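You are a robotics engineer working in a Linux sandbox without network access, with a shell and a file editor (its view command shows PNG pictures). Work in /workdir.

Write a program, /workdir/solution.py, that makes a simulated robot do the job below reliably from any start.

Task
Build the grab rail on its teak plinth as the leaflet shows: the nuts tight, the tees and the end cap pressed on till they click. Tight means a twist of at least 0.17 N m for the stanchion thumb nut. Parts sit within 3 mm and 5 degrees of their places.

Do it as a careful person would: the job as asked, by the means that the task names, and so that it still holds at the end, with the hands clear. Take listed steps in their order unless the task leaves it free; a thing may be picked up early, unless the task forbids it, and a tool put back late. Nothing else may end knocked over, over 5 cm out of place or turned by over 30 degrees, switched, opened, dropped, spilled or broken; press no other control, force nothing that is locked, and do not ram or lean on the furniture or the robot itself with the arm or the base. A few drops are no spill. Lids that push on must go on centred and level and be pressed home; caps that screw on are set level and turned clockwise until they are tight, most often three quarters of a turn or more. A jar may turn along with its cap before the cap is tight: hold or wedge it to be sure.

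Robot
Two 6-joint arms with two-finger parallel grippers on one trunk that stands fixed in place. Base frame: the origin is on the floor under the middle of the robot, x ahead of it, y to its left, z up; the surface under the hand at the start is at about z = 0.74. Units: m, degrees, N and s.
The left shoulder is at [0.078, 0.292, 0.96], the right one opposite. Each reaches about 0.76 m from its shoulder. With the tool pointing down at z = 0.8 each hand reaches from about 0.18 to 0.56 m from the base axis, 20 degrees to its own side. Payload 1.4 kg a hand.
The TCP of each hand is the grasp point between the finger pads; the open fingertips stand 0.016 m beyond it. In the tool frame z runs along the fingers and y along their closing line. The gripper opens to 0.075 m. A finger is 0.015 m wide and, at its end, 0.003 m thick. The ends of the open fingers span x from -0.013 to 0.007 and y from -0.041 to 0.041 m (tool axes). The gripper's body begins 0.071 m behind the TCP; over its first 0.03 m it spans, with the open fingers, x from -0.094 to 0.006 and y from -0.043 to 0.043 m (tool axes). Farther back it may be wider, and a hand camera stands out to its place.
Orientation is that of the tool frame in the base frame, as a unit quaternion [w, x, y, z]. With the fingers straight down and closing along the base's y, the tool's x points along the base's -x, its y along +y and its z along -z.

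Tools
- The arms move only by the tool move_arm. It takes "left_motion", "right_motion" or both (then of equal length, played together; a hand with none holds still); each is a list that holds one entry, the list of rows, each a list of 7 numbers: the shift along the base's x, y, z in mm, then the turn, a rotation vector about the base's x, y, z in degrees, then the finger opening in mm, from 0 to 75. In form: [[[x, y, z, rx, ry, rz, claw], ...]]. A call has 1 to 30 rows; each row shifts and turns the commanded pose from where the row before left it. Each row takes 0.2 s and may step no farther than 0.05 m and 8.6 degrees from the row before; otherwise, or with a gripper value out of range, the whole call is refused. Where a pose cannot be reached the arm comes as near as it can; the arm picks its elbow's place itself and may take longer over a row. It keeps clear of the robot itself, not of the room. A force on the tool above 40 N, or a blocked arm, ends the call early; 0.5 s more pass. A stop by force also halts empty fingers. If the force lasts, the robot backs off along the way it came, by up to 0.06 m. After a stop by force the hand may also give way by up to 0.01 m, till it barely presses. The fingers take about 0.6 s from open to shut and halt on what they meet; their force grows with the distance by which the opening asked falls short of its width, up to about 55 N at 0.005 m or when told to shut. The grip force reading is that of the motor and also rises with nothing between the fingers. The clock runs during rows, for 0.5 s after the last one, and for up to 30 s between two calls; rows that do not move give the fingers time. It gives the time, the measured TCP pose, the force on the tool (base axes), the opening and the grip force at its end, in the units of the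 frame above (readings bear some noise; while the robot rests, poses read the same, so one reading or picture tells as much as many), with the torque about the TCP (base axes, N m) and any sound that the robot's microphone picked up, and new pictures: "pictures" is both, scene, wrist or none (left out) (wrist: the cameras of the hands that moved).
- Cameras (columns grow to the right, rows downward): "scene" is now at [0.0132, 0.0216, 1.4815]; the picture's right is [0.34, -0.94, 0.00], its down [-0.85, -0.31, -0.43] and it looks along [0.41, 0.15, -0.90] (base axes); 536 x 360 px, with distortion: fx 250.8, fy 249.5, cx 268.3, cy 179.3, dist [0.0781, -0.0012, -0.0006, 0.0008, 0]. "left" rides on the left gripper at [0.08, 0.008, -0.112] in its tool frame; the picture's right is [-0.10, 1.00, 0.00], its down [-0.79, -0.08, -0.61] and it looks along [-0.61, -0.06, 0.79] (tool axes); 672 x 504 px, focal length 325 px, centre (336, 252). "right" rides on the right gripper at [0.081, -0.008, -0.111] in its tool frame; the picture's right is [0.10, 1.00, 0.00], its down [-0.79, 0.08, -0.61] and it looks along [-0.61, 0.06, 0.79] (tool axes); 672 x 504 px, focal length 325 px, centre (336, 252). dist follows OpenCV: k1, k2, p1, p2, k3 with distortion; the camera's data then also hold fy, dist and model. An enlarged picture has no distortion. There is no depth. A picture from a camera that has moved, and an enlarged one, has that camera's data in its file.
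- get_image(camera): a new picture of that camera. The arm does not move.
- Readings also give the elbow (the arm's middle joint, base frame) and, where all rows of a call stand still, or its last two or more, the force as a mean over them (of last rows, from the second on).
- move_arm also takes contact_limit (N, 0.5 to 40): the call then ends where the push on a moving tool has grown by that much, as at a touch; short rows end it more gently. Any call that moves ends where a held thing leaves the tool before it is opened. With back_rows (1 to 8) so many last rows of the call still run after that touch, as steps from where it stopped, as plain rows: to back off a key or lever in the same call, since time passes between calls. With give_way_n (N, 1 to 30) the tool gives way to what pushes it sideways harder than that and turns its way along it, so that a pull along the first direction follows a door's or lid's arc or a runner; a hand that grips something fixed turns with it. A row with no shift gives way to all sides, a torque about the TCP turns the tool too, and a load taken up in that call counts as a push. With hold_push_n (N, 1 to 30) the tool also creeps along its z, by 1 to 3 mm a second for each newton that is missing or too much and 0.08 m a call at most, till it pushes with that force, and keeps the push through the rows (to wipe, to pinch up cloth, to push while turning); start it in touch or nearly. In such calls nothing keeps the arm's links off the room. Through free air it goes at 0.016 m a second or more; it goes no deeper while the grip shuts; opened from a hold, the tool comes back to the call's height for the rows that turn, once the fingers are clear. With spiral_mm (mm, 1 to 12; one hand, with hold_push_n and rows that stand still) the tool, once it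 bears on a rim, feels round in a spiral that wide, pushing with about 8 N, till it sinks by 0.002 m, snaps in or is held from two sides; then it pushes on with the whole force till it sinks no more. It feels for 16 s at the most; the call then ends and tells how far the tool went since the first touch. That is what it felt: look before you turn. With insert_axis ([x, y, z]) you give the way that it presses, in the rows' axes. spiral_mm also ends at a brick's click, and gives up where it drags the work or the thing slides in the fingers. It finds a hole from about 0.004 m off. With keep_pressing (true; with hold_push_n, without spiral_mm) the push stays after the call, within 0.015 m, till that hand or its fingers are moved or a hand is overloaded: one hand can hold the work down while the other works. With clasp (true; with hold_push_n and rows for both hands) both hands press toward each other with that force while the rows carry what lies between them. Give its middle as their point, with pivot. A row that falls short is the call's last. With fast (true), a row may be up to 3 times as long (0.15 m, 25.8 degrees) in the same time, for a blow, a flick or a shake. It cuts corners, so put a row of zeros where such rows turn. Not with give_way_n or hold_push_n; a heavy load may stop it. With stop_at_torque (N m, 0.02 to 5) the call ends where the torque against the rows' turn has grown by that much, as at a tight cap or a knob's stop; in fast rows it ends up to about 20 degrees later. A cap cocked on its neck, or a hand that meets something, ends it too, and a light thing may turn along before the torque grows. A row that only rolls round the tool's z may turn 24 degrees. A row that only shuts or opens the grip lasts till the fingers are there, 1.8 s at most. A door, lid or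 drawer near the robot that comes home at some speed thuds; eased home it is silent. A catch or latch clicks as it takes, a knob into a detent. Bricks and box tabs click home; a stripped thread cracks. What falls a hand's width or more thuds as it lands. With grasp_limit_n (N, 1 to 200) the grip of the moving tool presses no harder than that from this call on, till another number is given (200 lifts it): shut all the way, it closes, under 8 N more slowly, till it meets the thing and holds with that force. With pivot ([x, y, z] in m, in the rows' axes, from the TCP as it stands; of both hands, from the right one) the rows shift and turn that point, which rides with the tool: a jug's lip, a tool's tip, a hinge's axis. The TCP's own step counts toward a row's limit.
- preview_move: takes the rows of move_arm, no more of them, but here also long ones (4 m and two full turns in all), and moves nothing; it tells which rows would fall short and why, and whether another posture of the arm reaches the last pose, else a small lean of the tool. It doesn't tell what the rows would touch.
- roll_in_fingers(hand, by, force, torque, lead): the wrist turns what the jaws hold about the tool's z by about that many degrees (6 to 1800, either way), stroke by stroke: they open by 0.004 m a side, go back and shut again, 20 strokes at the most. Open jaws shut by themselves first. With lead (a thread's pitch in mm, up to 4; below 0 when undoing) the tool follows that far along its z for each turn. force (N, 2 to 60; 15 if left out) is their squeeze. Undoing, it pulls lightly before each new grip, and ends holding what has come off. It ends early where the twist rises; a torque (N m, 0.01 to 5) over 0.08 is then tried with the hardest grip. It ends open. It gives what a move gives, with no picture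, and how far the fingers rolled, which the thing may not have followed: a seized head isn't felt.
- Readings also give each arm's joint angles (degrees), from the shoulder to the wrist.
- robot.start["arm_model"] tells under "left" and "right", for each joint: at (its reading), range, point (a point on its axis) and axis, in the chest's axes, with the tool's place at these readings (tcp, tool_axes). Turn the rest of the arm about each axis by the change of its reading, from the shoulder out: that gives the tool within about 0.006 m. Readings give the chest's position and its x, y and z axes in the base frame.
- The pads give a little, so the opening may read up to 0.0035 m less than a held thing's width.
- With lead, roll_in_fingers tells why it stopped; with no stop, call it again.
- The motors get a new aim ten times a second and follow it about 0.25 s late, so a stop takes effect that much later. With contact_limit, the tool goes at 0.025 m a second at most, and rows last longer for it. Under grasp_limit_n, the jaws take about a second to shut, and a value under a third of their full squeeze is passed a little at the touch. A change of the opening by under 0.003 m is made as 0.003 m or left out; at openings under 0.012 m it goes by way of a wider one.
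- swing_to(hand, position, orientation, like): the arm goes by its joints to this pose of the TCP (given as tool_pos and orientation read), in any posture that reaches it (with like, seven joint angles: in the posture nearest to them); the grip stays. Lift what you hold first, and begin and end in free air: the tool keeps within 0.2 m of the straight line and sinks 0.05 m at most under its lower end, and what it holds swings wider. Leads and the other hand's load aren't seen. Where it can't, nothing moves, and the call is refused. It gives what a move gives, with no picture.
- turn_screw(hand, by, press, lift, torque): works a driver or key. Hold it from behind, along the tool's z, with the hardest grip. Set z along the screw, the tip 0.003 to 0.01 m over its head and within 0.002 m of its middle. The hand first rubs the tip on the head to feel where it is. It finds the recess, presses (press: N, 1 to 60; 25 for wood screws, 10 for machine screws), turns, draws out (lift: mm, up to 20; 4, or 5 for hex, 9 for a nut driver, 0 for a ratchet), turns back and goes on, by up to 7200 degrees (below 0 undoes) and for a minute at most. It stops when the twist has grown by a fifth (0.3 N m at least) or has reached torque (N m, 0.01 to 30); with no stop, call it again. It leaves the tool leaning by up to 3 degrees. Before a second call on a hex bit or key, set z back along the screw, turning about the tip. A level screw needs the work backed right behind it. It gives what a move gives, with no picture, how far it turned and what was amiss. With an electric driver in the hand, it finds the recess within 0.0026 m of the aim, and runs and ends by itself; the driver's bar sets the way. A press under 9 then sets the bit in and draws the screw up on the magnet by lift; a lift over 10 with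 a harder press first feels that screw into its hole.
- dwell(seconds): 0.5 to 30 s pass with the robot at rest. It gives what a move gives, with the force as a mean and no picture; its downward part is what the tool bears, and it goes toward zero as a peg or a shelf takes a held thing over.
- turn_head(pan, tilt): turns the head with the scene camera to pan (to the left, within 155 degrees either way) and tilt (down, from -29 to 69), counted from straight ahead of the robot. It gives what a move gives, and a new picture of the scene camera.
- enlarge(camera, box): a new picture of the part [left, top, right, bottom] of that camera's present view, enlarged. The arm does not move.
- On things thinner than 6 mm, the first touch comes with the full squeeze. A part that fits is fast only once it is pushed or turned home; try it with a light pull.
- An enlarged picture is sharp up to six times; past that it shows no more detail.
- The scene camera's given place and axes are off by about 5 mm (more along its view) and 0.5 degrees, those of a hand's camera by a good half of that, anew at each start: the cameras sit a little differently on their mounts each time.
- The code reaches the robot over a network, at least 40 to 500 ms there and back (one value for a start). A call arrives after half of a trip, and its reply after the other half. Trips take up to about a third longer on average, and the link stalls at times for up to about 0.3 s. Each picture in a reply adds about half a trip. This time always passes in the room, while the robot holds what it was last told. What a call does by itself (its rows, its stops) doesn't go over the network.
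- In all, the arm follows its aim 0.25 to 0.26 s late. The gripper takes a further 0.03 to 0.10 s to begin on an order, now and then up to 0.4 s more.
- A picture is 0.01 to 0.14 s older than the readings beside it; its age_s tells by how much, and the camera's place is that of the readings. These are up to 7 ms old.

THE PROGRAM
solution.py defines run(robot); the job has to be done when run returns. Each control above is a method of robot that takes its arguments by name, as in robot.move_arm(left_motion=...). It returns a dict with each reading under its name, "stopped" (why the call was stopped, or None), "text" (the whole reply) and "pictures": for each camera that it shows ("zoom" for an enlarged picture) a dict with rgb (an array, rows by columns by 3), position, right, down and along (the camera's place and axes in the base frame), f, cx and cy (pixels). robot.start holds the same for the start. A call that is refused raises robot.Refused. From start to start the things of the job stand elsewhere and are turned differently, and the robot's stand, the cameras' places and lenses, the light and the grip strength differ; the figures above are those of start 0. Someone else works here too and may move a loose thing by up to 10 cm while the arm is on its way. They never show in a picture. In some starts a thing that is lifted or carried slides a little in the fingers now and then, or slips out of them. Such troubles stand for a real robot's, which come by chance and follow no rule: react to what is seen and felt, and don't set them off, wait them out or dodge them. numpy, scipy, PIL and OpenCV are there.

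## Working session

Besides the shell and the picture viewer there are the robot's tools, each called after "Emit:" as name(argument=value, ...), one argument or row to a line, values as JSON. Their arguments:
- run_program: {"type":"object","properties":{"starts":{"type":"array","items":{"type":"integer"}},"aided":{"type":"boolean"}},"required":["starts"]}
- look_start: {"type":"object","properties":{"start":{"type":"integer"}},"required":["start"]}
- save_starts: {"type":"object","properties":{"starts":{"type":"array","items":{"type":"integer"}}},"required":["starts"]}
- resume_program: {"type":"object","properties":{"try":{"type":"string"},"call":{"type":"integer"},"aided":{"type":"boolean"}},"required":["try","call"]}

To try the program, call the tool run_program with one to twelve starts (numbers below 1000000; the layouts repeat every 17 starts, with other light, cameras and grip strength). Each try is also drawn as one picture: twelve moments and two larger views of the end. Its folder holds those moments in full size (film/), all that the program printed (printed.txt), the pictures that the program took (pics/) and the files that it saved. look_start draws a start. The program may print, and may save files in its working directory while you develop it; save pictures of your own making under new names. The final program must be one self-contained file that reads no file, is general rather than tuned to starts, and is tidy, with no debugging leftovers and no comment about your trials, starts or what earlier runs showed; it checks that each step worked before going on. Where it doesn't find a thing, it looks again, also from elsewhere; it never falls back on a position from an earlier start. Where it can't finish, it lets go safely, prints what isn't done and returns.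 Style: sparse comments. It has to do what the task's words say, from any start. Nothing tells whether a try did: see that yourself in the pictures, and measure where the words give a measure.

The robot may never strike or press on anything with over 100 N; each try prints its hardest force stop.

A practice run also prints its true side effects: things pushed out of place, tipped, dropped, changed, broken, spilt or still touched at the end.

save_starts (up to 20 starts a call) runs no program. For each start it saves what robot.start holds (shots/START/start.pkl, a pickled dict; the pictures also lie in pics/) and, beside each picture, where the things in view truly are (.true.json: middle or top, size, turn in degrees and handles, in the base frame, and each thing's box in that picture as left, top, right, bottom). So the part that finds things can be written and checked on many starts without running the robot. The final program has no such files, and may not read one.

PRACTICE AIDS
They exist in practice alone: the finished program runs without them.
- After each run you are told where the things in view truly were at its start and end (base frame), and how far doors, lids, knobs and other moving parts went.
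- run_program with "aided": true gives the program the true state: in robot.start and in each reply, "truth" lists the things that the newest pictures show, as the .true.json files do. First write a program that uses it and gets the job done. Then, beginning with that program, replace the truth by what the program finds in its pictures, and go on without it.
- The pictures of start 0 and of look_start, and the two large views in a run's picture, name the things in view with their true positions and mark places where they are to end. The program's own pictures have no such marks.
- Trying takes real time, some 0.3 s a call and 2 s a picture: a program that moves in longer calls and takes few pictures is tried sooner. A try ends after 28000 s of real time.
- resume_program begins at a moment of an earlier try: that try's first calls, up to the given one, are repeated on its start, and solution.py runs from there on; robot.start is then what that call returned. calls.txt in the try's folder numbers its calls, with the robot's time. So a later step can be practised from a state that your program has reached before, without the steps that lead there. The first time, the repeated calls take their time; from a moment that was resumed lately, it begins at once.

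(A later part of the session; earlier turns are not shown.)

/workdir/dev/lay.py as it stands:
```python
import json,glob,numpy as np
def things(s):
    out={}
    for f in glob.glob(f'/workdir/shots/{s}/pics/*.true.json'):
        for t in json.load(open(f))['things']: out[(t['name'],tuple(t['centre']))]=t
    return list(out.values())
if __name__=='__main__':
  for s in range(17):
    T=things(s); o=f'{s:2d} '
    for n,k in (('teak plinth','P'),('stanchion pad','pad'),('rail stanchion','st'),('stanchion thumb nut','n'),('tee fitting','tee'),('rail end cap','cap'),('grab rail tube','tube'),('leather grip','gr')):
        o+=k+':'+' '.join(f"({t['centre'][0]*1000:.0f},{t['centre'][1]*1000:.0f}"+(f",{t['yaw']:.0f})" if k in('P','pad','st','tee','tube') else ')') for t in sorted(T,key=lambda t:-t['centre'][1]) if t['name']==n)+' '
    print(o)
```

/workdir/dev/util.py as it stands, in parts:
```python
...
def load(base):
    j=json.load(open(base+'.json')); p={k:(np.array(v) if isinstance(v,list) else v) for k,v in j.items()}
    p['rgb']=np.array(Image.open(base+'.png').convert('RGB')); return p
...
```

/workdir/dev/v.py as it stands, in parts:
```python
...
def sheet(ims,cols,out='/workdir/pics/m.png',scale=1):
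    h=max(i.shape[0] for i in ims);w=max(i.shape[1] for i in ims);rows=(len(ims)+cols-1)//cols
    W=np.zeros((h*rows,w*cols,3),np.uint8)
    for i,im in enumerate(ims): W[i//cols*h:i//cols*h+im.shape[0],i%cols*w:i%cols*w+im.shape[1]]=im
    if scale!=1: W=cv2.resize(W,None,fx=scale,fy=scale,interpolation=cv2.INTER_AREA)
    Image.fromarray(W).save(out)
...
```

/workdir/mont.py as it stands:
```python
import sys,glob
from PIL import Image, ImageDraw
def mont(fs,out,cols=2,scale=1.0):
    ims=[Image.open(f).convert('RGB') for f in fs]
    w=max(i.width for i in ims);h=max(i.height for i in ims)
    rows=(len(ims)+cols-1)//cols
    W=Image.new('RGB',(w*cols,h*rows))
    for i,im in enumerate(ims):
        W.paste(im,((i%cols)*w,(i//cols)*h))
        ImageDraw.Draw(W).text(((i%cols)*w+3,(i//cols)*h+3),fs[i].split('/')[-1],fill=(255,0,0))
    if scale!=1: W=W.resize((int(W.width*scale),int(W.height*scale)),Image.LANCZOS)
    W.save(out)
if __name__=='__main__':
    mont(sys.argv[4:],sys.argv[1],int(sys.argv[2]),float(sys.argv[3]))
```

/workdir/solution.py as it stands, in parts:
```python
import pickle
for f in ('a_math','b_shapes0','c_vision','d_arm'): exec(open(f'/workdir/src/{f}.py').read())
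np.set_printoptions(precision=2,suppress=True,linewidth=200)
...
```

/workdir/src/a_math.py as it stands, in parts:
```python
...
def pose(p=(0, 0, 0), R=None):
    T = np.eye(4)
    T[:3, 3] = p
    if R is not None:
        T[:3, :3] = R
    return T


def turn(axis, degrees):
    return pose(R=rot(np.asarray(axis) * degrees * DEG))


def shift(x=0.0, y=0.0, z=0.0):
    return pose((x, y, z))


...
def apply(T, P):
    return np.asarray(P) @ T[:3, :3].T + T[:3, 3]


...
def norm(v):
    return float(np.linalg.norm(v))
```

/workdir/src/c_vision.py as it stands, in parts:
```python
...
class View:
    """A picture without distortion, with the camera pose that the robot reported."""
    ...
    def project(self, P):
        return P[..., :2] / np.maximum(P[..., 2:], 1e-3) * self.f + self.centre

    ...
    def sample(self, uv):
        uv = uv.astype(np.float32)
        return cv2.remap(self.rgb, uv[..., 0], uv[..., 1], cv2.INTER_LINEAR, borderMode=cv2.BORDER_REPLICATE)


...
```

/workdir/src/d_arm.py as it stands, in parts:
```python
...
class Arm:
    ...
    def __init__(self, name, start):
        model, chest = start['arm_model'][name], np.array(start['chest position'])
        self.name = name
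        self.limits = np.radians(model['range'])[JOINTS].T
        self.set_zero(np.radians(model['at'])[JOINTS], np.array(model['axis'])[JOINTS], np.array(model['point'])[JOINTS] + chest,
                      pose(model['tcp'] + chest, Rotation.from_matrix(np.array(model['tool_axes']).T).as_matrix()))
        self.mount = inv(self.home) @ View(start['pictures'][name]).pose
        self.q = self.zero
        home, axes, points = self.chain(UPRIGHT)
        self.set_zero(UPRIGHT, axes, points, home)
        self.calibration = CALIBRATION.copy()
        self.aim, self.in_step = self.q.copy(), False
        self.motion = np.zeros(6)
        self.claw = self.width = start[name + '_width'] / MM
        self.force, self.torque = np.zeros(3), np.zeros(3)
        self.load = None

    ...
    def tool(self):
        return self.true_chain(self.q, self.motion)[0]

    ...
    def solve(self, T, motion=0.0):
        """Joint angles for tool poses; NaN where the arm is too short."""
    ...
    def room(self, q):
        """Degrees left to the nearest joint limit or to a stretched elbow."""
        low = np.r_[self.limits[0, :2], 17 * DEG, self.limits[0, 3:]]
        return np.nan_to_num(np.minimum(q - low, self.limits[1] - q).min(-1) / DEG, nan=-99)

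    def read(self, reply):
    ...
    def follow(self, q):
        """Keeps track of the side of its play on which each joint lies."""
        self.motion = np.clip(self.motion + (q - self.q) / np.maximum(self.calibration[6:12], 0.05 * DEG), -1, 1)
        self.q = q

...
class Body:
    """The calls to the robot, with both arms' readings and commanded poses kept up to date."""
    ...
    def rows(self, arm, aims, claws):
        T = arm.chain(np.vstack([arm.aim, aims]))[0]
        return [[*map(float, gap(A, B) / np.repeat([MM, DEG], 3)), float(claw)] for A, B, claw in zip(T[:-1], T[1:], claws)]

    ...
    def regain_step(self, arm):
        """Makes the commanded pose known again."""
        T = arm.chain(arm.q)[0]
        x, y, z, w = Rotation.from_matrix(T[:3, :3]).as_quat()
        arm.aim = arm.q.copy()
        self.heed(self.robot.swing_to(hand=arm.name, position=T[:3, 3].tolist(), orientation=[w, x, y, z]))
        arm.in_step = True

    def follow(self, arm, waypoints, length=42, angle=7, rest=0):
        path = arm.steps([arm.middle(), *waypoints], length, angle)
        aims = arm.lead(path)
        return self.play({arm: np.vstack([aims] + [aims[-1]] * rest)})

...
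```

View /workdir/pics/m.png

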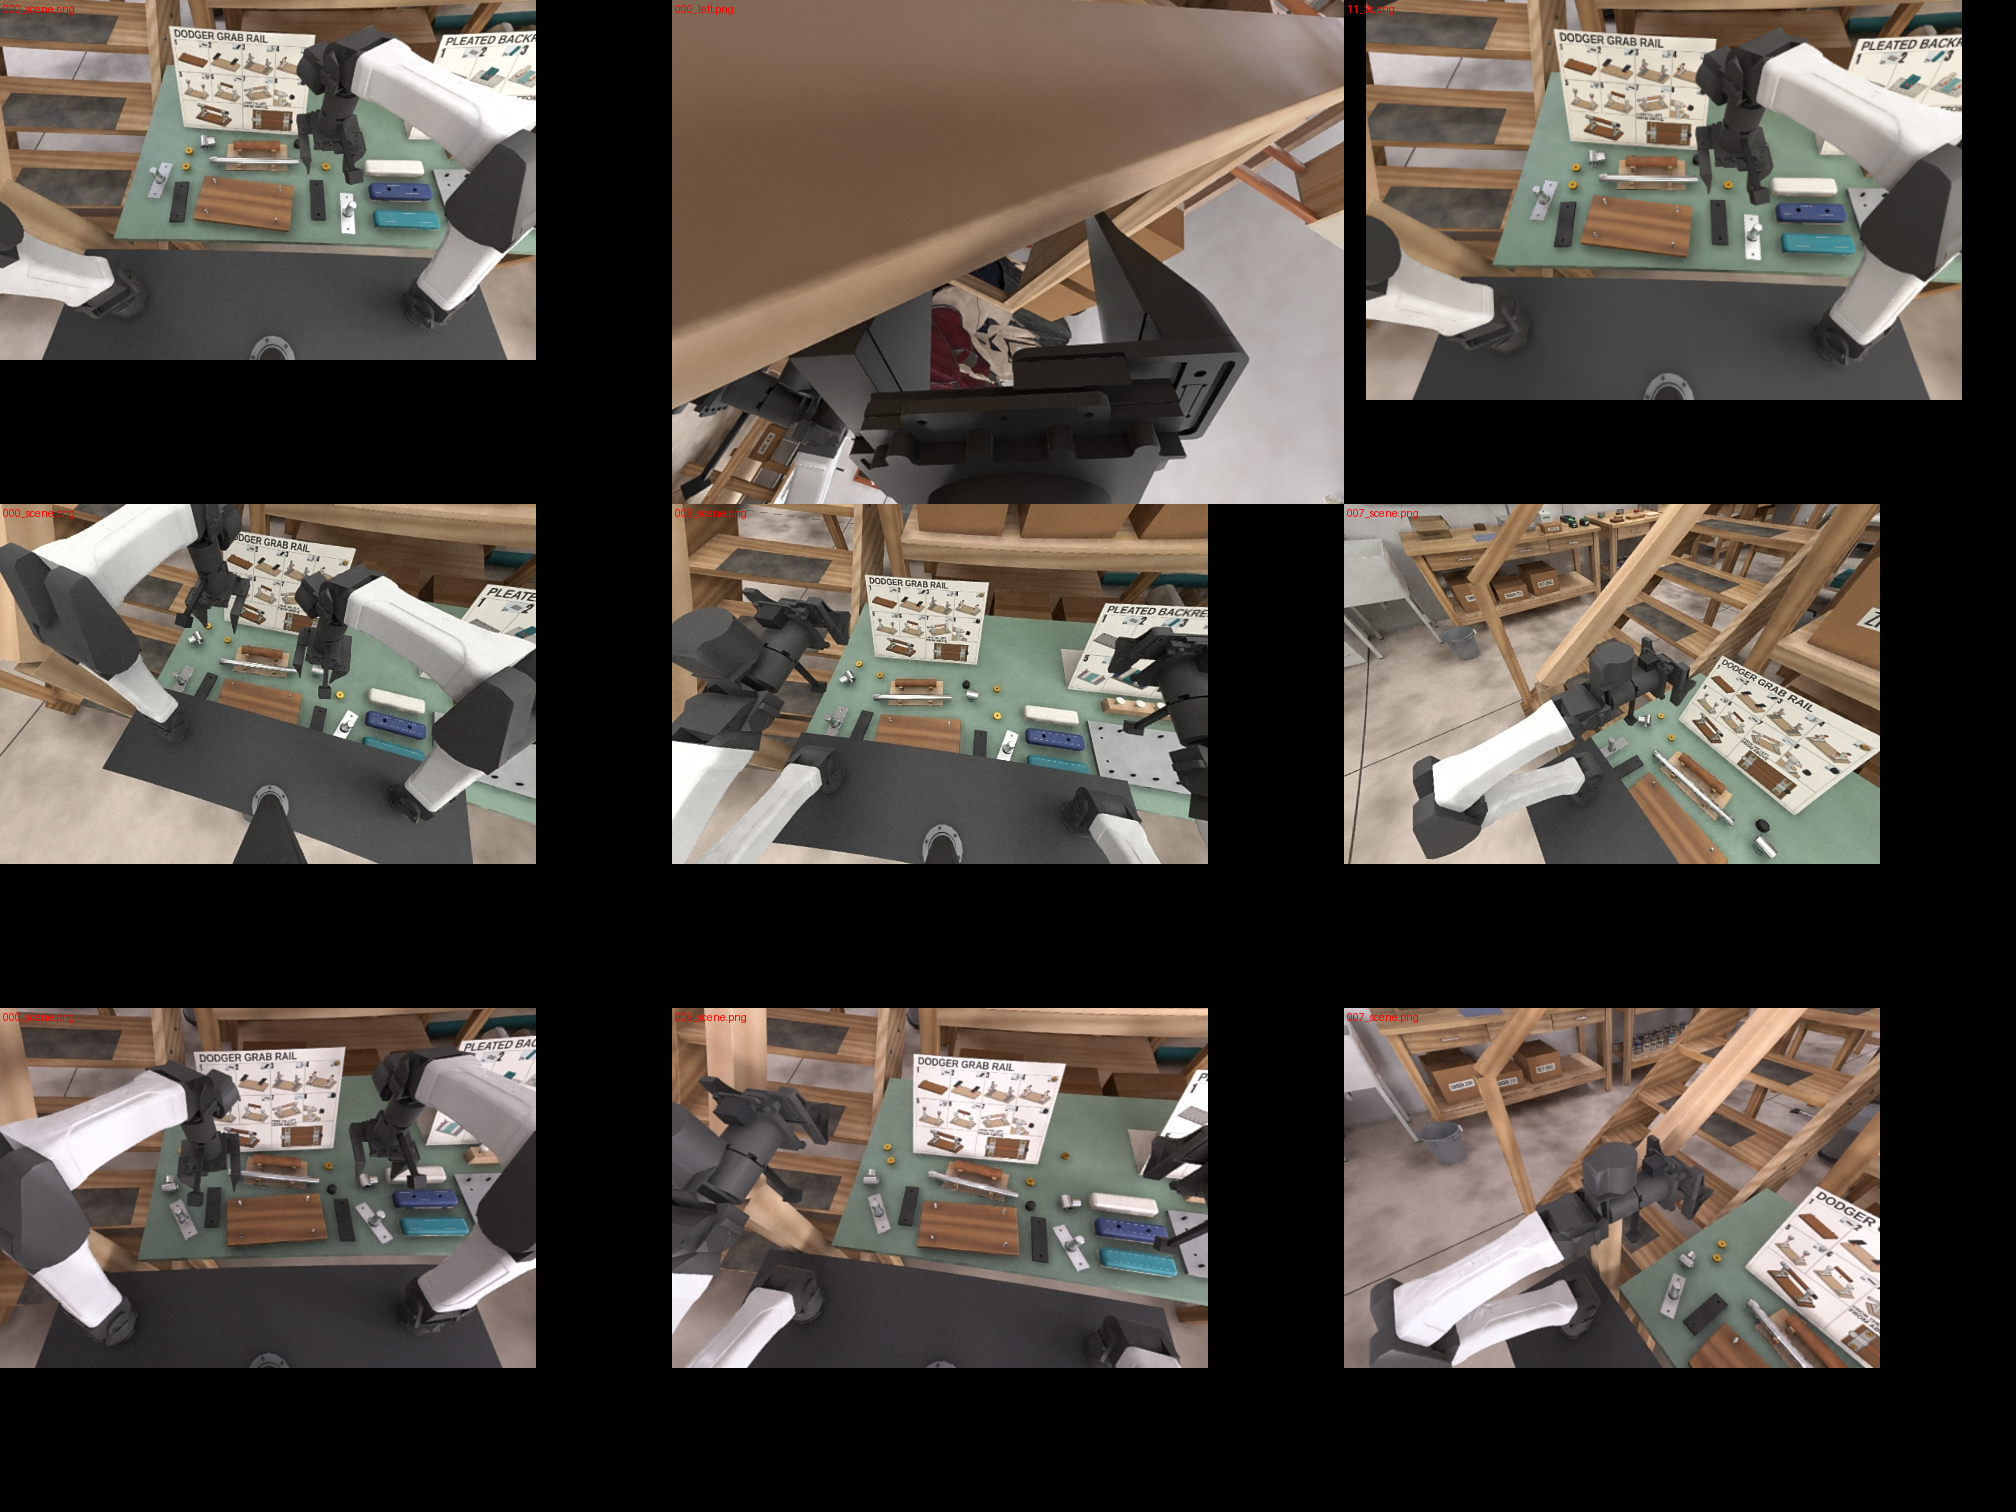

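Emit:
save_starts(
  starts=[20,37,54,71,18,33,24,28,19,21,22,23,25,26,27,29,30,31,32,17],
)

```text
shots/20: start.pkl, pics/000_scene.true.json, pics/000_right.true.json, pics/000_left.true.json
shots/37: start.pkl, pics/000_scene.true.json, pics/000_right.true.json, pics/000_left.true.json
shots/54: start.pkl, pics/000_scene.true.json, pics/000_right.true.json, pics/000_left.true.json
shots/71: start.pkl, pics/000_scene.true.json, pics/000_right.true.json, pics/000_left.true.json
shots/18: start.pkl, pics/000_scene.true.json, pics/000_right.true.json, pics/000_left.true.json
shots/33: start.pkl, pics/000_scene.true.json, pics/000_right.true.json, pics/000_left.true.json
shots/24: start.pkl, pics/000_scene.true.json, pics/000_right.true.json, pics/000_left.true.json
shots/28: start.pkl, pics/000_scene.true.json, pics/000_right.true.json, pics/000_left.true.json
shots/19: start.pkl, pics/000_scene.true.json, pics/000_right.true.json, pics/000_left.true.json
shots/21: start.pkl, pics/000_scene.true.json, pics/000_right.true.json, pics/000_left.true.json
shots/22: start.pkl, pics/000_scene.true.json, pics/000_right.true.json, pics/000_left.true.json
shots/23: start.pkl, pics/000_scene.true.json, pics/000_right.true.json, pics/000_left.true.json
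shots/25: start.pkl, pics/000_scene.true.json, pics/000_right.true.json, pics/000_left.true.json
shots/26: start.pkl, pics/000_scene.true.json, pics/000_right.true.json, pics/000_left.true.json
shots/27: start.pkl, pics/000_scene.true.json, pics/000_right.true.json, pics/000_left.true.json
shots/29: start.pkl, pics/000_scene.true.json, pics/000_right.true.json, pics/000_left.true.json
shots/30: start.pkl, pics/000_scene.true.json, pics/000_right.true.json, pics/000_left.true.json
shots/31: start.pkl, pics/000_scene.true.json, pics/000_right.true.json, pics/000_left.true.json
shots/32: start.pkl, pics/000_scene.true.json, pics/000_right.true.json, pics/000_left.true.json
shots/17: start.pkl, pics/000_scene.true.json, pics/000_right.true.json, pics/000_left.true.json
```

```bash
cd /workdir && python3 - <<'E'
import pickle,os
for s in sorted(map(int,os.listdir('shots')),key=lambda s:(s%17,s)):
    st=pickle.load(open(f'shots/{s}/start.pkl','rb'))
    if s<17 or s%17 in(3,7): print(s,st['left_tool_pos'],st['left_orientation'],[j for i,j in enumerate(st['left_joint angles']) if i!=2],st['left_ft_force'],'R',st['right_tool_pos'],st['right_orientation'][0:2])
E
```

```text
0 [0.2795, 0.1817, 1.0034] [0.001, 0.003, 1.0, -0.002] [24.2, 3.7, 95.5, 80.7, 89.8, 23.9] [-0.8, 0.3, -0.7] R [0.2727, -0.0248, 0.9633] [0.004, -0.003]
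1 [0.2996, 0.1498, 0.995] [0.005, 0.002, 1.0, 0.001] [28.1, 10.3, 89.8, 79.4, 90.4, 27.9] [0.3, 0.9, 0.8] R [0.3038, -0.1347, 0.9631] [0.0, -0.003]
2 [0.2822, 0.1815, 1.0186] [0.004, 0.002, 1.0, 0.002] [24.3, 4.5, 91.1, 84.2, 90.5, 24.2] [-0.2, -0.2, 0.0] R [0.322, -0.0864, 0.9637] [0.002, -0.004]
3 [0.4644, 0.4517, 1.3035] [0.621, 0.505, 0.559, 0.217] [-36.7, -0.1, 69.7, 35.4, 31.4, -74.3] [1.4, -4.4, 6.3] R [0.3148, -0.109, 0.9924] [0.002, -0.003]
20 [0.3474, 0.1867, 0.964] [0.003, 0.0, 1.0, -0.006] [18.6, 16.8, 88.9, 73.9, 89.5, 18.6] [-0.1, -0.3, 0.4] R [0.2814, -0.4374, 0.9609] [-0.004, 0.003]
37 [0.3549, 0.245, 0.9632] [0.004, 0.0, 1.0, 0.003] [9.4, 15.2, 91.0, 73.3, 90.4, 9.4] [-0.3, 0.1, -0.5] R [0.2593, -0.0875, 0.992] [0.003, -0.002]
54 [0.213, 0.6095, 0.9688] [0.003, 0.0, 1.0, 0.013] [-57.3, 19.6, 84.1, 74.9, 90.5, -57.3] [-0.6, 0.7, 0.6] R [0.2817, -0.4375, 0.9612] [-0.004, 0.002]
71 [0.3414, 0.2483, 0.9628] [0.004, 0.0, 1.0, 0.003] [9.2, 12.2, 94.8, 72.5, 90.4, 9.2] [-0.5, -0.8, -0.5] R [0.2805, -0.4367, 0.9609] [-0.005, 0.003]
4 [0.3223, 0.2292, 0.9628] [0.002, 0.0, 1.0, 0.003] [13.2, 9.2, 98.6, 72.1, 90.4, 13.2] [-0.7, -0.6, -0.4] R [0.2631, -0.077, 0.9843] [0.004, -0.003]
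5 [0.329, 0.2106, 0.9622] [-0.011, 0.0, 1.0, 0.0] [15.8, 12.8, 94.5, 73.8, 89.6, 15.7] [0.3, 0.1, 0.4] R [0.2971, -0.4067, 0.9624] [-0.001, 0.003]
6 [0.2752, 0.1887, 1.0179] [0.002, 0.001, 1.0, -0.005] [23.0, 2.3, 93.6, 83.7, 89.5, 22.9] [0.0, 0.3, -0.2] R [0.3064, -0.1244, 0.9637] [-0.007, -0.002]
7 [0.3134, 0.112, 0.9637] [0.001, 0.003, 1.0, -0.007] [32.0, 17.1, 88.6, 73.8, 89.4, 31.7] [0.0, -0.4, 0.0] R [0.2567, -0.4729, 0.9985] [0.0, 0.002]
24 [0.3194, 0.0928, 0.9643] [0.001, 0.003, 1.0, -0.007] [34.1, 20.7, 83.6, 75.2, 89.4, 33.8] [-0.3, -0.5, 0.5] R [0.2559, -0.4717, 0.9616] [-0.001, 0.002]
8 [0.3071, 0.1311, 0.9629] [0.001, 0.002, 1.0, 0.004] [30.3, 14.3, 92.3, 73.5, 90.4, 30.2] [-0.6, 1.9, 0.3] R [0.306, -0.131, 0.9922] [0.0, -0.002]
9 [0.3394, 0.2032, 0.9632] [0.004, 0.001, 1.0, 0.001] [16.8, 14.0, 92.5, 73.1, 90.3, 16.7] [0.2, 0.5, 0.0] R [0.3065, -0.1272, 0.9633] [-0.003, -0.001]
10 [0.3422, 0.2966, 0.9639] [0.006, 0.001, 1.0, -0.001] [0.6, 11.2, 95.8, 72.3, 89.9, 0.5] [-0.1, 0.1, 0.2] R [0.2936, -0.4113, 0.9604] [-0.003, 0.003]
11 [0.3142, 0.2374, 1.0224] [0.002, 0.0, 1.0, -0.004] [11.6, 7.6, 86.9, 85.3, 89.5, 11.6] [0.0, 0.4, -0.4] R [0.2726, -0.029, 0.9638] [0.005, -0.003]
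12 [0.3, 0.1465, 0.963] [0.0, 0.001, 1.0, -0.003] [28.2, 11.0, 96.4, 72.4, 89.7, 28.2] [-0.5, 0.6, -0.4] R [0.2566, -0.0894, 1.0197] [-0.001, -0.002]
13 [0.3612, 0.2499, 0.9631] [0.003, 0.0, 1.0, 0.003] [8.5, 16.7, 89.1, 73.9, 90.5, 8.5] [0.0, -0.6, -0.8] R [0.3215, -0.0951, 0.9635] [0.006, -0.003]
14 [0.2965, 0.2614, 0.962] [0.001, -0.001, 1.0, 0.004] [8.1, 2.5, 106.1, 71.3, 90.4, 8.1] [-0.4, 0.3, -0.4] R [0.2626, -0.0697, 0.9934] [-0.001, -0.002]
15 [0.3204, 0.2304, 0.9637] [0.002, 0.001, 1.0, -0.002] [12.8, 8.6, 99.1, 72.1, 89.8, 12.7] [-0.5, -0.3, 0.7] R [0.2932, -0.4156, 0.9872] [0.0, 0.004]
16 [0.3143, 0.1105, 0.9635] [0.0, 0.002, 1.0, -0.005] [32.2, 17.7, 87.9, 74.1, 89.5, 32.0] [-0.9, -0.1, -0.4] R [0.3398, -0.2519, 0.9627] [0.001, -0.001]
```

```bash
cd /workdir && python3 - <<'E'
import sys; sys.path.insert(0,'dev')
from lay import things
import pickle,os
for s in (3,20,37,54,71,7,24):
    T=things(s); print(s,[(t['name'][:9],t['centre'][:2]) for t in sorted(T,key=lambda t:(t['name'],t['centre'])) if t['name'][:4] in('teak','teal','tee ','blue')])
for s in range(17,34):
    st=pickle.load(open(f'shots/{s}/start.pkl','rb')); print(s,st['left_tool_pos'],st['right_tool_pos'],end=' | ')
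E
python3 mont.py pics/m.png 3 1 shots/54/pics/000_scene.png shots/54/pics/000_left.png shots/20/pics/000_scene.png
```

```text
3 [('blue viny', [0.375, -0.368]), ('teak plin', [0.331, 0.089]), ('teal viny', [0.29, -0.368]), ('tee fitti', [0.551, 0.231])]
20 [('blue viny', [0.375, -0.368]), ('teak plin', [0.331, 0.089]), ('teal viny', [0.29, -0.368]), ('tee fitti', [0.551, 0.231]), ('tee fitti', [0.603, -0.264])]
37 [('teak plin', [0.331, 0.089]), ('teal viny', [0.29, -0.368]), ('tee fitti', [0.551, 0.231]), ('tee fitti', [0.603, -0.264])]
54 [('blue viny', [0.375, -0.368]), ('teak plin', [0.331, 0.09]), ('teal viny', [0.29, -0.368]), ('tee fitti', [0.551, 0.231]), ('tee fitti', [0.603, -0.263])]
71 [('blue viny', [0.375, -0.368]), ('teak plin', [0.331, 0.089]), ('teal viny', [0.29, -0.368]), ('tee fitti', [0.551, 0.231]), ('tee fitti', [0.603, -0.264])]
7 [('blue viny', [0.475, -0.418]), ('teak plin', [0.429, 0.027]), ('teal viny', [0.39, -0.418]), ('tee fitti', [0.531, 0.332]), ('tee fitti', [0.584, -0.27])]
24 [('blue viny', [0.475, -0.418]), ('teak plin', [0.429, 0.027]), ('teal viny', [0.39, -0.418]), ('tee fitti', [0.531, 0.332]), ('tee fitti', [0.584, -0.27])]
17 [0.2955, 0.2575, 0.963] [0.265, -0.0618, 0.9637] | 18 [0.3057, 0.1351, 0.9921] [0.2606, -0.0771, 0.9838] | 19 [0.3414, 0.2002, 0.9624] [0.2673, -0.0488, 0.9636] | 20 [0.3474, 0.1867, 0.964] [0.2814, -0.4374, 0.9609] | 21 [0.3169, 0.2339, 1.0215] [0.322, -0.0849, 0.9638] | 22 [0.2939, 0.2574, 0.9623] [0.2977, -0.4071, 0.9845] | 23 [0.3011, 0.1474, 0.9631] [0.264, -0.0783, 1.0145] | 24 [0.3194, 0.0928, 0.9643] [0.2559, -0.4717, 0.9616] | 25 [0.302, 0.1423, 0.9631] [0.2679, -0.0724, 1.0194] | 26 [0.3014, 0.1435, 1.0209] [0.2803, -0.4433, 0.9613] | 27 [0.3386, 0.2023, 0.9646] [0.2948, -0.4123, 0.9604] | 28 [0.3288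, 0.2887, 0.9627] [0.2716, -0.0128, 0.9645] | 29 [0.2994, 0.1473, 0.9845] [0.3088, -0.1239, 0.991] | 30 [0.3339, 0.2103, 0.9627] [0.2693, -0.0409, 0.9639] | 31 [0.281, 0.1799, 1.0287] [0.265, -0.0751, 1.0067] | 32 [0.3026, 0.2526, 0.9637] [0.2929, -0.4154, 0.9628] | 33 [0.2667, 0.059, 0.9984] [0.3513, -0.2285, 0.963] | 
```

View /workdir/pics/m.png

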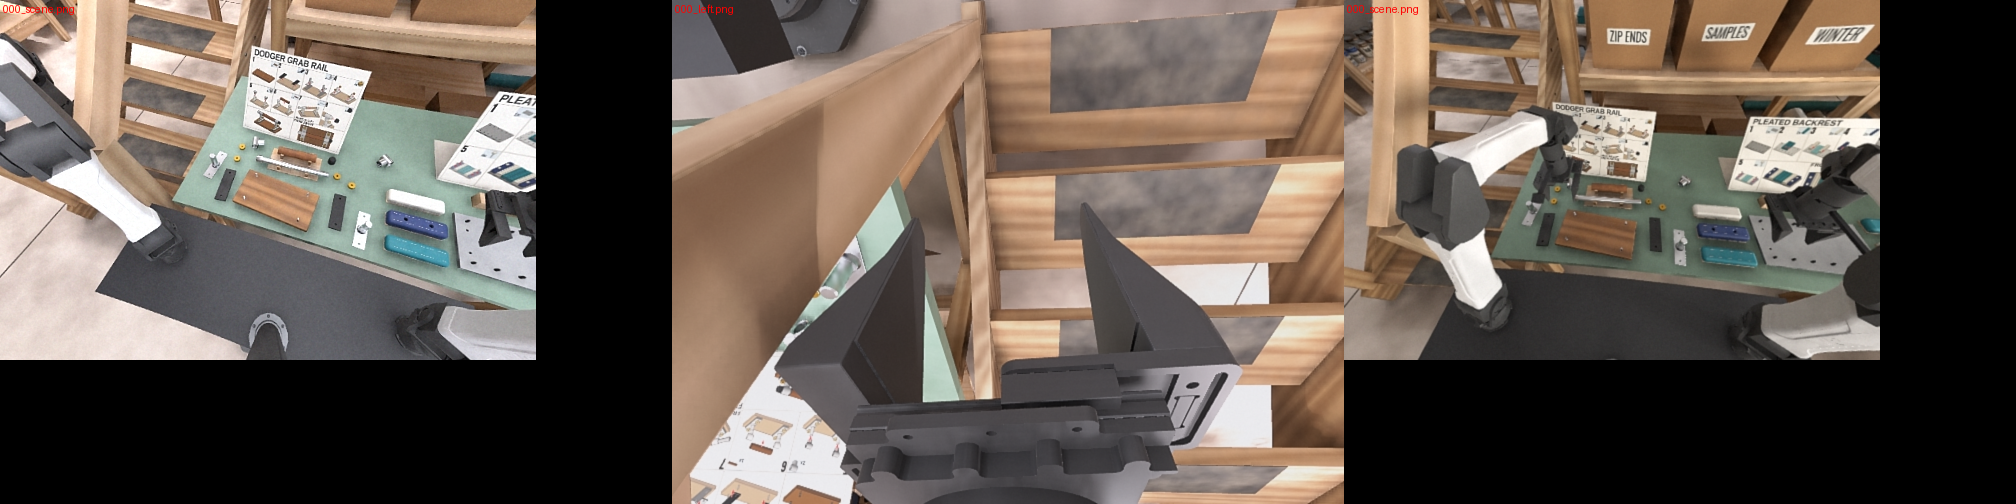

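```bash
cd /workdir && cat > dev/stair.py <<'E'
exec(open('/workdir/dev/v.py').read())
sys.path.insert(0,'/workdir/dev'); from util import load,onplane
def proj(p,P):
    C=(np.asarray(P)-p['position'])@np.array([p['right'],p['down'],p['along']]).T
    ok=C[:,2]>.02; x=C[:,:2]/np.maximum(C[:,2:],.02)
    if 'dist' in p:
        r2=(x**2).sum(1)[:,None]; d=p['dist']; x=x*(1+d[0]*r2+d[1]*r2**2)
    return x*[p['f'],p.get('fy',p['f'])]+[p['cx'],p['cy']],ok
def wire(im,p,V,s,c):
    for i,j in itertools.combinations(range(8),2):
        if bin(i^j).count('1')==1:
            uv,ok=proj(p,np.linspace(V[i],V[j],20)); uv=uv[ok&(np.abs(uv).max(1)<1500)]
            if len(uv)>1: cv2.polylines(im,[((uv+.5)*s).astype(np.int32)],False,c,1,cv2.LINE_AA)
ims=[]
for f,c in (('runs/012_start11/pics/007_scene',(.12,.495)),('runs/012_start16/pics/007_scene',(.22,.345)),('shots/54/pics/000_scene',(.22,.445)),('shots/20/pics/000_scene',(.22,.445)),('runs/012_start16/pics/006_scene',(.22,.345)),('shots/7/pics/000_scene',(.32,.395))):
    p=load('/workdir/'+f); s=1.5; im=cv2.resize(p['rgb'],None,fx=s,fy=s,interpolation=cv2.INTER_CUBIC); C=np.r_[c,0]
    rail=np.array([[x,y,1.04+.77*(x-.02)+z] for x in(-.03,.7) for y in(.025,.095) for z in(0,.09)])+C
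    newel=box((-60,0),(25,95),(0,1050))+C
    for V,col in((rail,(255,0,0)),(newel,(0,0,255)),(box((0,620),(-1500,0),(720,740))+C,(255,255,0)),(box((-70,160),(-400,400),(880,893)),(0,255,255))): wire(im,p,V,s,col)
    ims.append(im)
sheet(ims,2)
E
python3 dev/stair.py
```

```text
(no output)
```

View /workdir/pics/m.png

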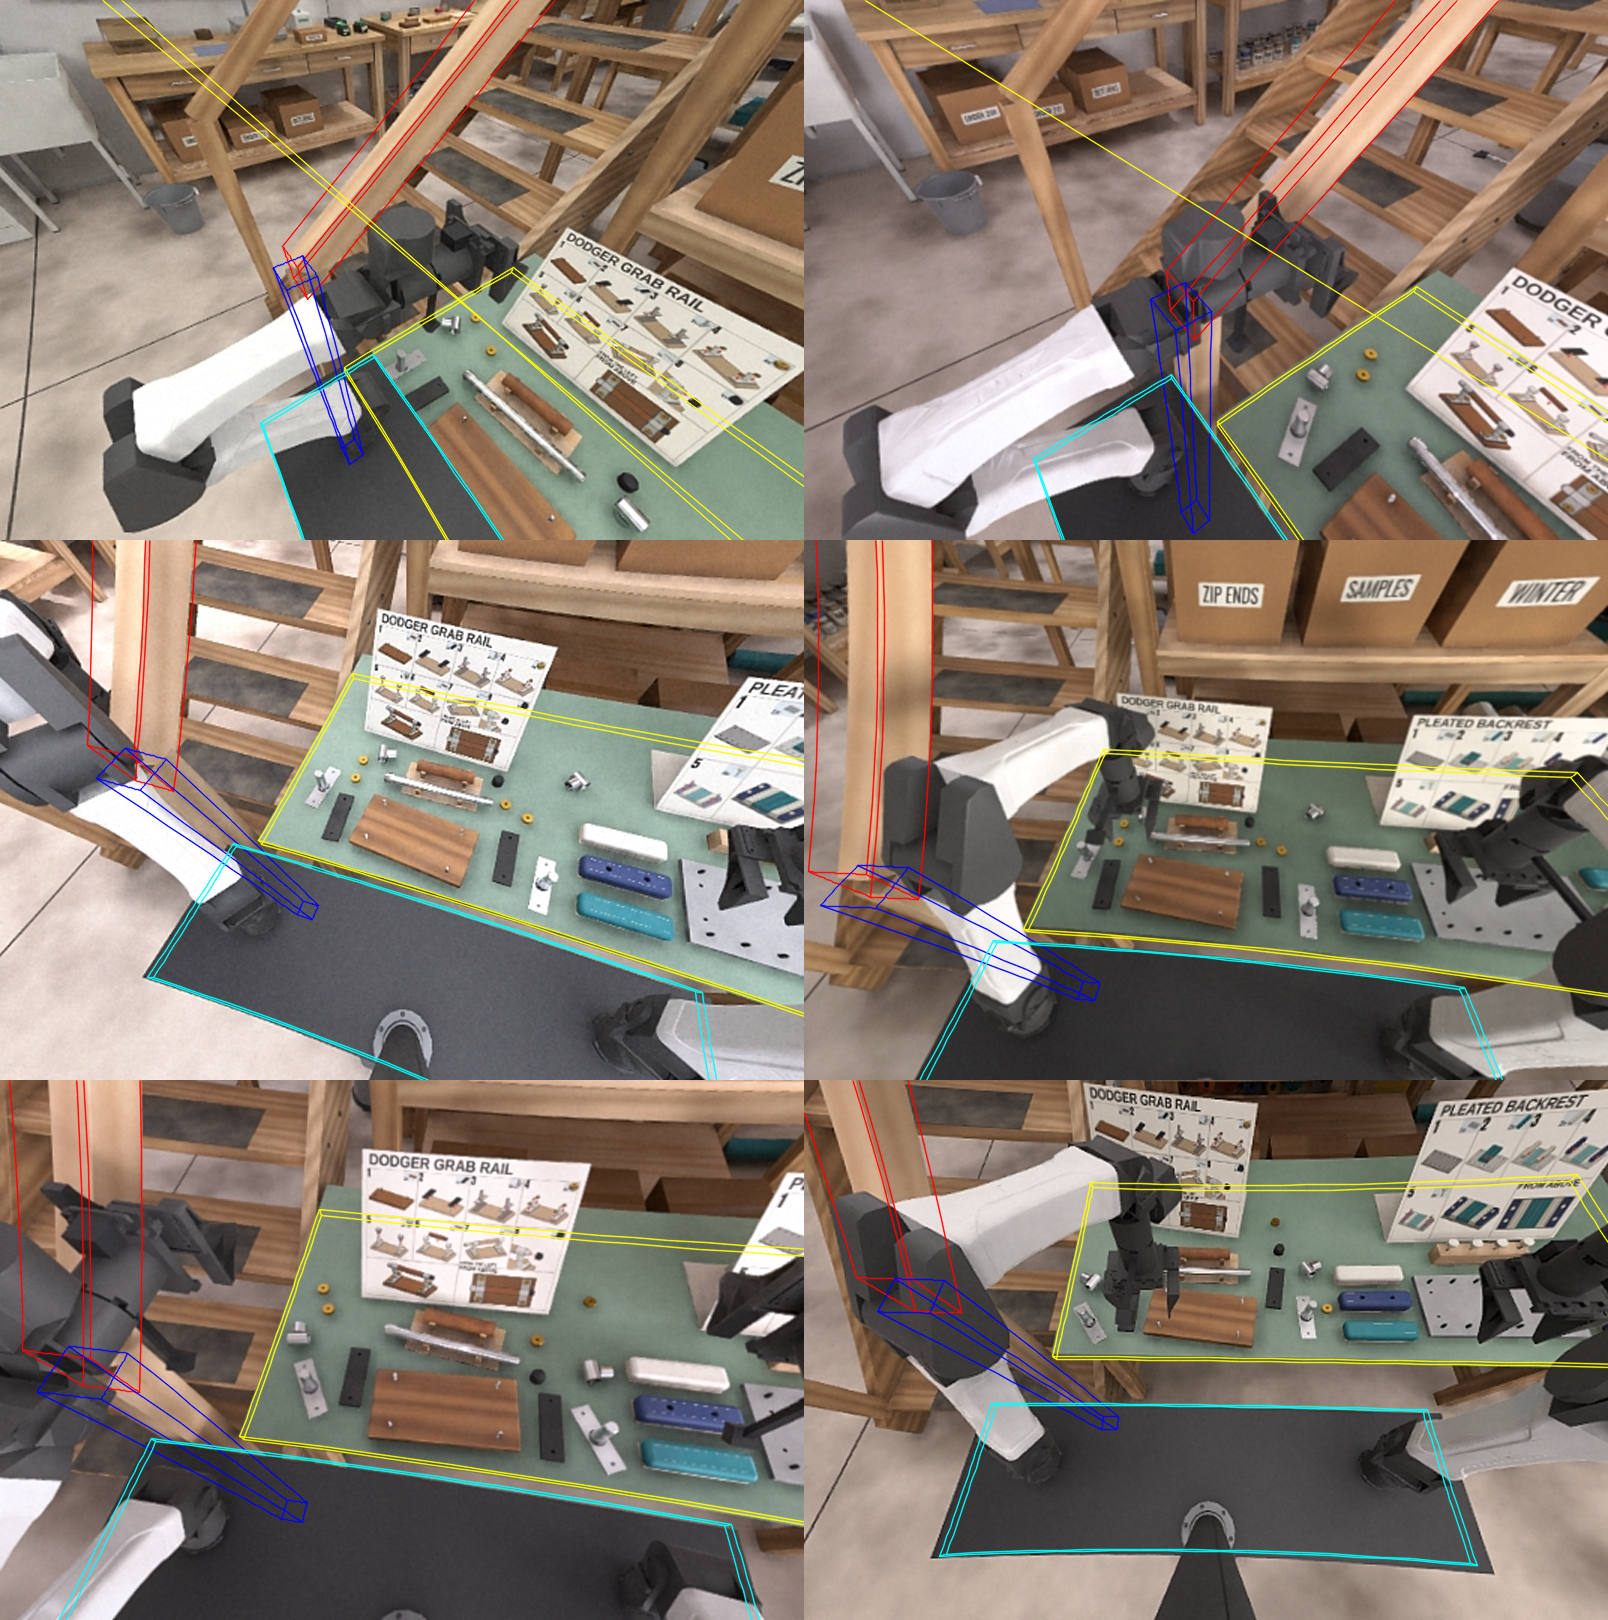

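```bash
cd /workdir && sed -i "s|self.claw = self.width = start\[name + '_width'\] / MM|self.claw, self.width = 75.0, start[name + '_width'] / MM|" src/d_arm.py && cat > dev/p_survey.py <<'E'
import pickle
for f in ('a_math','b_shapes0','c_vision','d_arm'): exec(open(f'/workdir/src/{f}.py').read())
np.set_printoptions(precision=2,suppress=True,linewidth=200)
PARK=np.array([3,-55,138,8,90,0])*DEG
def ori(yaw=0,pitch=0,side=0): return turn(EZ,yaw)@turn(EX,side)@turn(EY,-pitch)@turn(EY,180)
def run(robot):
    b=Body(robot); log=[]
    for a in b.arms:
        q=a.q.copy(); w=[]
        if q[0]<-10*DEG:
            w=[q+np.array([0,-18,0,-25,0,0])*DEG, np.r_[q[0],np.array([-35,80,0,90,0])*DEG], np.array([3,-35,80,0,90,0])*DEG]
        b.follow(a,w+[PARK*(1 if a.name=='left' else [-1,1,1,1,1,1])]); b.regain_step(a)
    a=b.right
    if robot.start['left_tool_pos'][2]<1.2:
      r=robot.turn_head(pan=-20,tilt=50); c=r['pictures']['scene']; eye=np.array(c['position'])
      for roll,claw in((90,30),(0,30),(0,75)):
        p=np.array([.33,-.12,1.16]); v=(eye-p)/norm(eye-p); z=np.array([.5,.8,0]); z-=v*(z@v); z/=norm(z)
        T=pose(p,np.c_[-v,np.cross(z,-v),z])@turn(EZ,roll)
        q=a.solve(T)
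        if a.room(q)<2: T=T@turn(EZ,180); q=a.solve(T)
        print(q/DEG); a.claw=claw; b.follow(a,[q],rest=3)
        d=(apply(a.tool(),[-.02,0,-.05])-eye); u=c['cx']+c['f']*(d@c['right'])/(d@c['along']);w=c['cy']+c['f']*(d@c['down'])/(d@c['along'])
        log.append((a.tool(),robot.enlarge(camera='scene',box=[int(u-90),int(w-60),int(u+90),int(w+60)])))
      b.follow(a,[PARK*[-1,1,1,1,1,1]])
    else:
      a=b.left
      def test(a,T0,d,n):
        qs=np.array([a.solve(shift(*(np.array(d)*k))@T0) for k in range(n)]); qs=qs[a.room(qs)>0]
        t=robot.preview_move(**{a.name+'_motion':[b.rows(a,qs,[30]*len(qs))]})['text']; print(len(qs),t[:330].replace('\n',' '))
      b.follow(a,[a.solve(shift(.33,.1,.88)@ori())])
      for z,o in((.805,ori(0)),(.805,ori(90)),(.77,ori(0)),(.855,ori(0))): test(a,shift(.30,.1,z)@o,(-.005,0,0),30)
      b.follow(a,[a.solve(shift(.33,.3,.88)@ori())])
      b.follow(b.right,[b.right.solve(shift(.33,-.02,.86)@ori(90))])
      test(a,shift(.33,.30,.86)@ori(-90),(0,-.005,0),30)
    pickle.dump((robot.start,log),open('log.pkl','wb'))
E
cp dev/p_survey.py solution.py
```

```text
(no output)
```

Emit:
run_program(
  starts=[3,54],
)

```text
start 3: the program crashed; ended at 19 s after 8 calls; force stops 0; side effects: none; picture: runs/014_start3/film.png
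truly, at the start (base frame, m): teak plinth middle [0.331, 0.089, 0.763], turned -96.0 degrees; stanchion pad middle [0.335, 0.288, 0.744], turned -86.0 degrees; rail stanchion middle [0.407, 0.361, 0.773], turned 83.0 degrees; stanchion pad middle [0.351, -0.129, 0.744], turned -90.0 degrees; rail stanchion middle [0.311, -0.215, 0.773], turned 86.0 degrees; leather grip middle [0.531, 0.062, 0.769], turned -179.0 degrees; grab rail tube middle [0.472, 0.07, 0.764], turned -179.0 degrees; tee fitting middle [0.551, 0.231, 0.755], turned -167.0 degrees; stanchion thumb nut middle [0.515, 0.288, 0.747], turned -90.0 degrees; stanchion thumb nut middle [0.454, 0.288, 0.747], turned -85.0 degrees; stanchion thumb nut middle [0.465, -0.162, 0.747], turned -97.0 degrees; stanchion thumb nut middle [0.488, -0.105, 0.747], turned 113.0 degrees; rail end cap middle [0.554, -0.075, 0.753], turned -6.0 degrees; teal vinyl pleat middle [0.29, -0.368, 0.756], turned 0.0 degrees; blue vinyl bolster middle [0.375, -0.368, 0.759], turned 0.0 degrees; tube rest middle [0.502, 0.062, 0.755], turned -89.0 degrees
truly, at the end (base frame, m): teak plinth middle [0.331, 0.089, 0.763], turned -96.0 degrees; stanchion pad middle [0.335, 0.288, 0.744], turned -86.0 degrees; rail stanchion middle [0.407, 0.361, 0.773], turned 83.0 degrees; stanchion pad middle [0.351, -0.129, 0.744], turned -90.0 degrees; rail stanchion middle [0.311, -0.215, 0.773], turned 86.0 degrees; leather grip middle [0.531, 0.062, 0.769], turned -179.0 degrees; grab rail tube middle [0.472, 0.07, 0.764], turned -179.0 degrees; tee fitting middle [0.551, 0.231, 0.755], turned -167.0 degrees; tee fitting middle [0.603, -0.264, 0.755], turned 45.0 degrees; stanchion thumb nut middle [0.515, 0.288, 0.747], turned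 -90.0 degrees; stanchion thumb nut middle [0.454, 0.288, 0.747], turned -85.0 degrees; stanchion thumb nut middle [0.465, -0.162, 0.747], turned -97.0 degrees; stanchion thumb nut middle [0.488, -0.105, 0.747], turned 113.0 degrees; rail end cap middle [0.554, -0.075, 0.753], turned -6.0 degrees; tube rest middle [0.502, 0.062, 0.755], turned -89.0 degrees; grab rail leaflet middle [0.704, 0.109, 0.873], turned -94.0 degrees
30 left hand would fall short: row 28, 29, 30 (row 28: the arm would meet the robot's body; short by 0.004 m and 0.0 degrees; no clear posture reaches the last pose from here)
Traceback (most recent call last):
  File "solution.py", line 31, in run
    for z,o in((.805,ori(0)),(.805,ori(90)),(.77,ori(0)),(.855,ori(0))): test(a,shift(.30,.1,z)@o,(-.005,0,0),30)
                                                                         ~~~~^^^^^^^^^^^^^^^^^^^^^^^^^^^^^^^^^^^^
  File "solution.py", line 29, in test
    t=robot.preview_move(**{a.name+'_motion':[b.rows(a,qs,[30]*len(qs))]})['text']; print(len(qs),t[:330].replace('\n',' '))
      ~~~~~~~~~~~~~~~~~~^^^^^^^^^^^^^^^^^^^^^^^^^^^^^^^^^^^^^^^^^^^^^^^^^^
Refused: the rows must be a list of 1 to 30 entries

start 54: the program ran to its end; ended at 37 s after 14 calls; force stops 0; side effects: none; picture: runs/014_start54/film.png
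truly, at the start (base frame, m): teak plinth middle [0.331, 0.09, 0.763], turned -96.0 degrees; stanchion pad middle [0.335, 0.288, 0.744], turned -86.0 degrees; rail stanchion middle [0.407, 0.361, 0.773], turned 83.0 degrees; stanchion pad middle [0.351, -0.129, 0.744], turned -90.0 degrees; rail stanchion middle [0.311, -0.214, 0.773], turned 86.0 degrees; leather grip middle [0.531, 0.062, 0.769], turned -179.0 degrees; grab rail tube middle [0.472, 0.07, 0.764], turned -179.0 degrees; tee fitting middle [0.551, 0.231, 0.755], turned -167.0 degrees; tee fitting middle [0.603, -0.263, 0.755], turned 45.0 degrees; stanchion thumb nut middle [0.515, 0.289, 0.747], turned -90.0 degrees; stanchion thumb nut middle [0.454, 0.288, 0.747], turned -85.0 degrees; stanchion thumb nut middle [0.465, -0.162, 0.747], turned -97.0 degrees; stanchion thumb nut middle [0.488, -0.105, 0.747], turned 113.0 degrees; rail end cap middle [0.554, -0.075, 0.753], turned -6.0 degrees; teal vinyl pleat middle [0.29, -0.368, 0.756], turned 0.0 degrees; blue vinyl bolster middle [0.375, -0.368, 0.759], turned 0.0 degrees
truly, at the end (base frame, m): teak plinth middle [0.331, 0.09, 0.763], turned -96.0 degrees; stanchion pad middle [0.335, 0.288, 0.744], turned -86.0 degrees; rail stanchion middle [0.407, 0.361, 0.773], turned 83.0 degrees; stanchion pad middle [0.351, -0.129, 0.744], turned -90.0 degrees; rail stanchion middle [0.311, -0.214, 0.773], turned 86.0 degrees; leather grip middle [0.531, 0.062, 0.769], turned -179.0 degrees; grab rail tube middle [0.472, 0.07, 0.764], turned -179.0 degrees; tee fitting middle [0.551, 0.231, 0.755], turned -167.0 degrees; tee fitting middle [0.603, -0.263, 0.755], turned 45.0 degrees; stanchion thumb nut middle [0.515, 0.289, 0.747], turned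 -90.0 degrees; stanchion thumb nut middle [0.454, 0.288, 0.747], turned -85.0 degrees; stanchion thumb nut middle [0.465, -0.162, 0.747], turned -97.0 degrees; stanchion thumb nut middle [0.488, -0.105, 0.747], turned 113.0 degrees; rail end cap middle [0.554, -0.075, 0.753], turned -6.0 degrees; blue vinyl bolster middle [0.375, -0.368, 0.759], turned 0.0 degrees; teal vinyl pleat middle [0.29, -0.368, 0.756], turned 0.0 degrees
[  3.38 -24.87 139.92 -41.38  29.68  61.01]
[ 13.03 -39.84 144.9  -28.04  39.02 -33.02]
[ 13.03 -39.84 144.9  -28.04  39.02 -33.02]
```

```bash
cd /workdir && cat > dev/fing.py <<'E'
exec(open('/workdir/dev/v.py').read())
st,log=pickle.load(open('/workdir/runs/014_start54/log.pkl','rb'))
ims=[]
for k,(T,r) in enumerate(log):
    v=View(r['pictures']['zoom']); C=inv(v.pose)@T
    a,z=np.meshgrid(np.arange(-120,120,.4),np.arange(-200,40,.4))
    P=np.stack([a,0*a+np.sign(inv(C)[1,3])*20,z] if k==0 else [0*a+6,a,z],-1)*MM
    im=np.clip(v.sample(v.project(apply(C,P)))*1.8,0,255).astype(np.uint8)
    for i in range(0,600,50):
        cv2.line(im,(i,0),(i,600),(255,60,60),1);cv2.line(im,(0,i),(600,i),(255,60,60),1)
        cv2.putText(im,str(int(i*.4-120)),(i+2,12),0,.4,(255,255,0));cv2.putText(im,str(int(i*.4-200)),(2,i-2),0,.4,(255,255,0))
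    ims.append(im); print(inv(C)[:3,3])
sheet(ims,3)
E
python3 dev/fing.py
```

```text
[ 0.    0.46 -0.  ]
[-0.46 -0.01  0.  ]
[-0.47  0.   -0.01]
```

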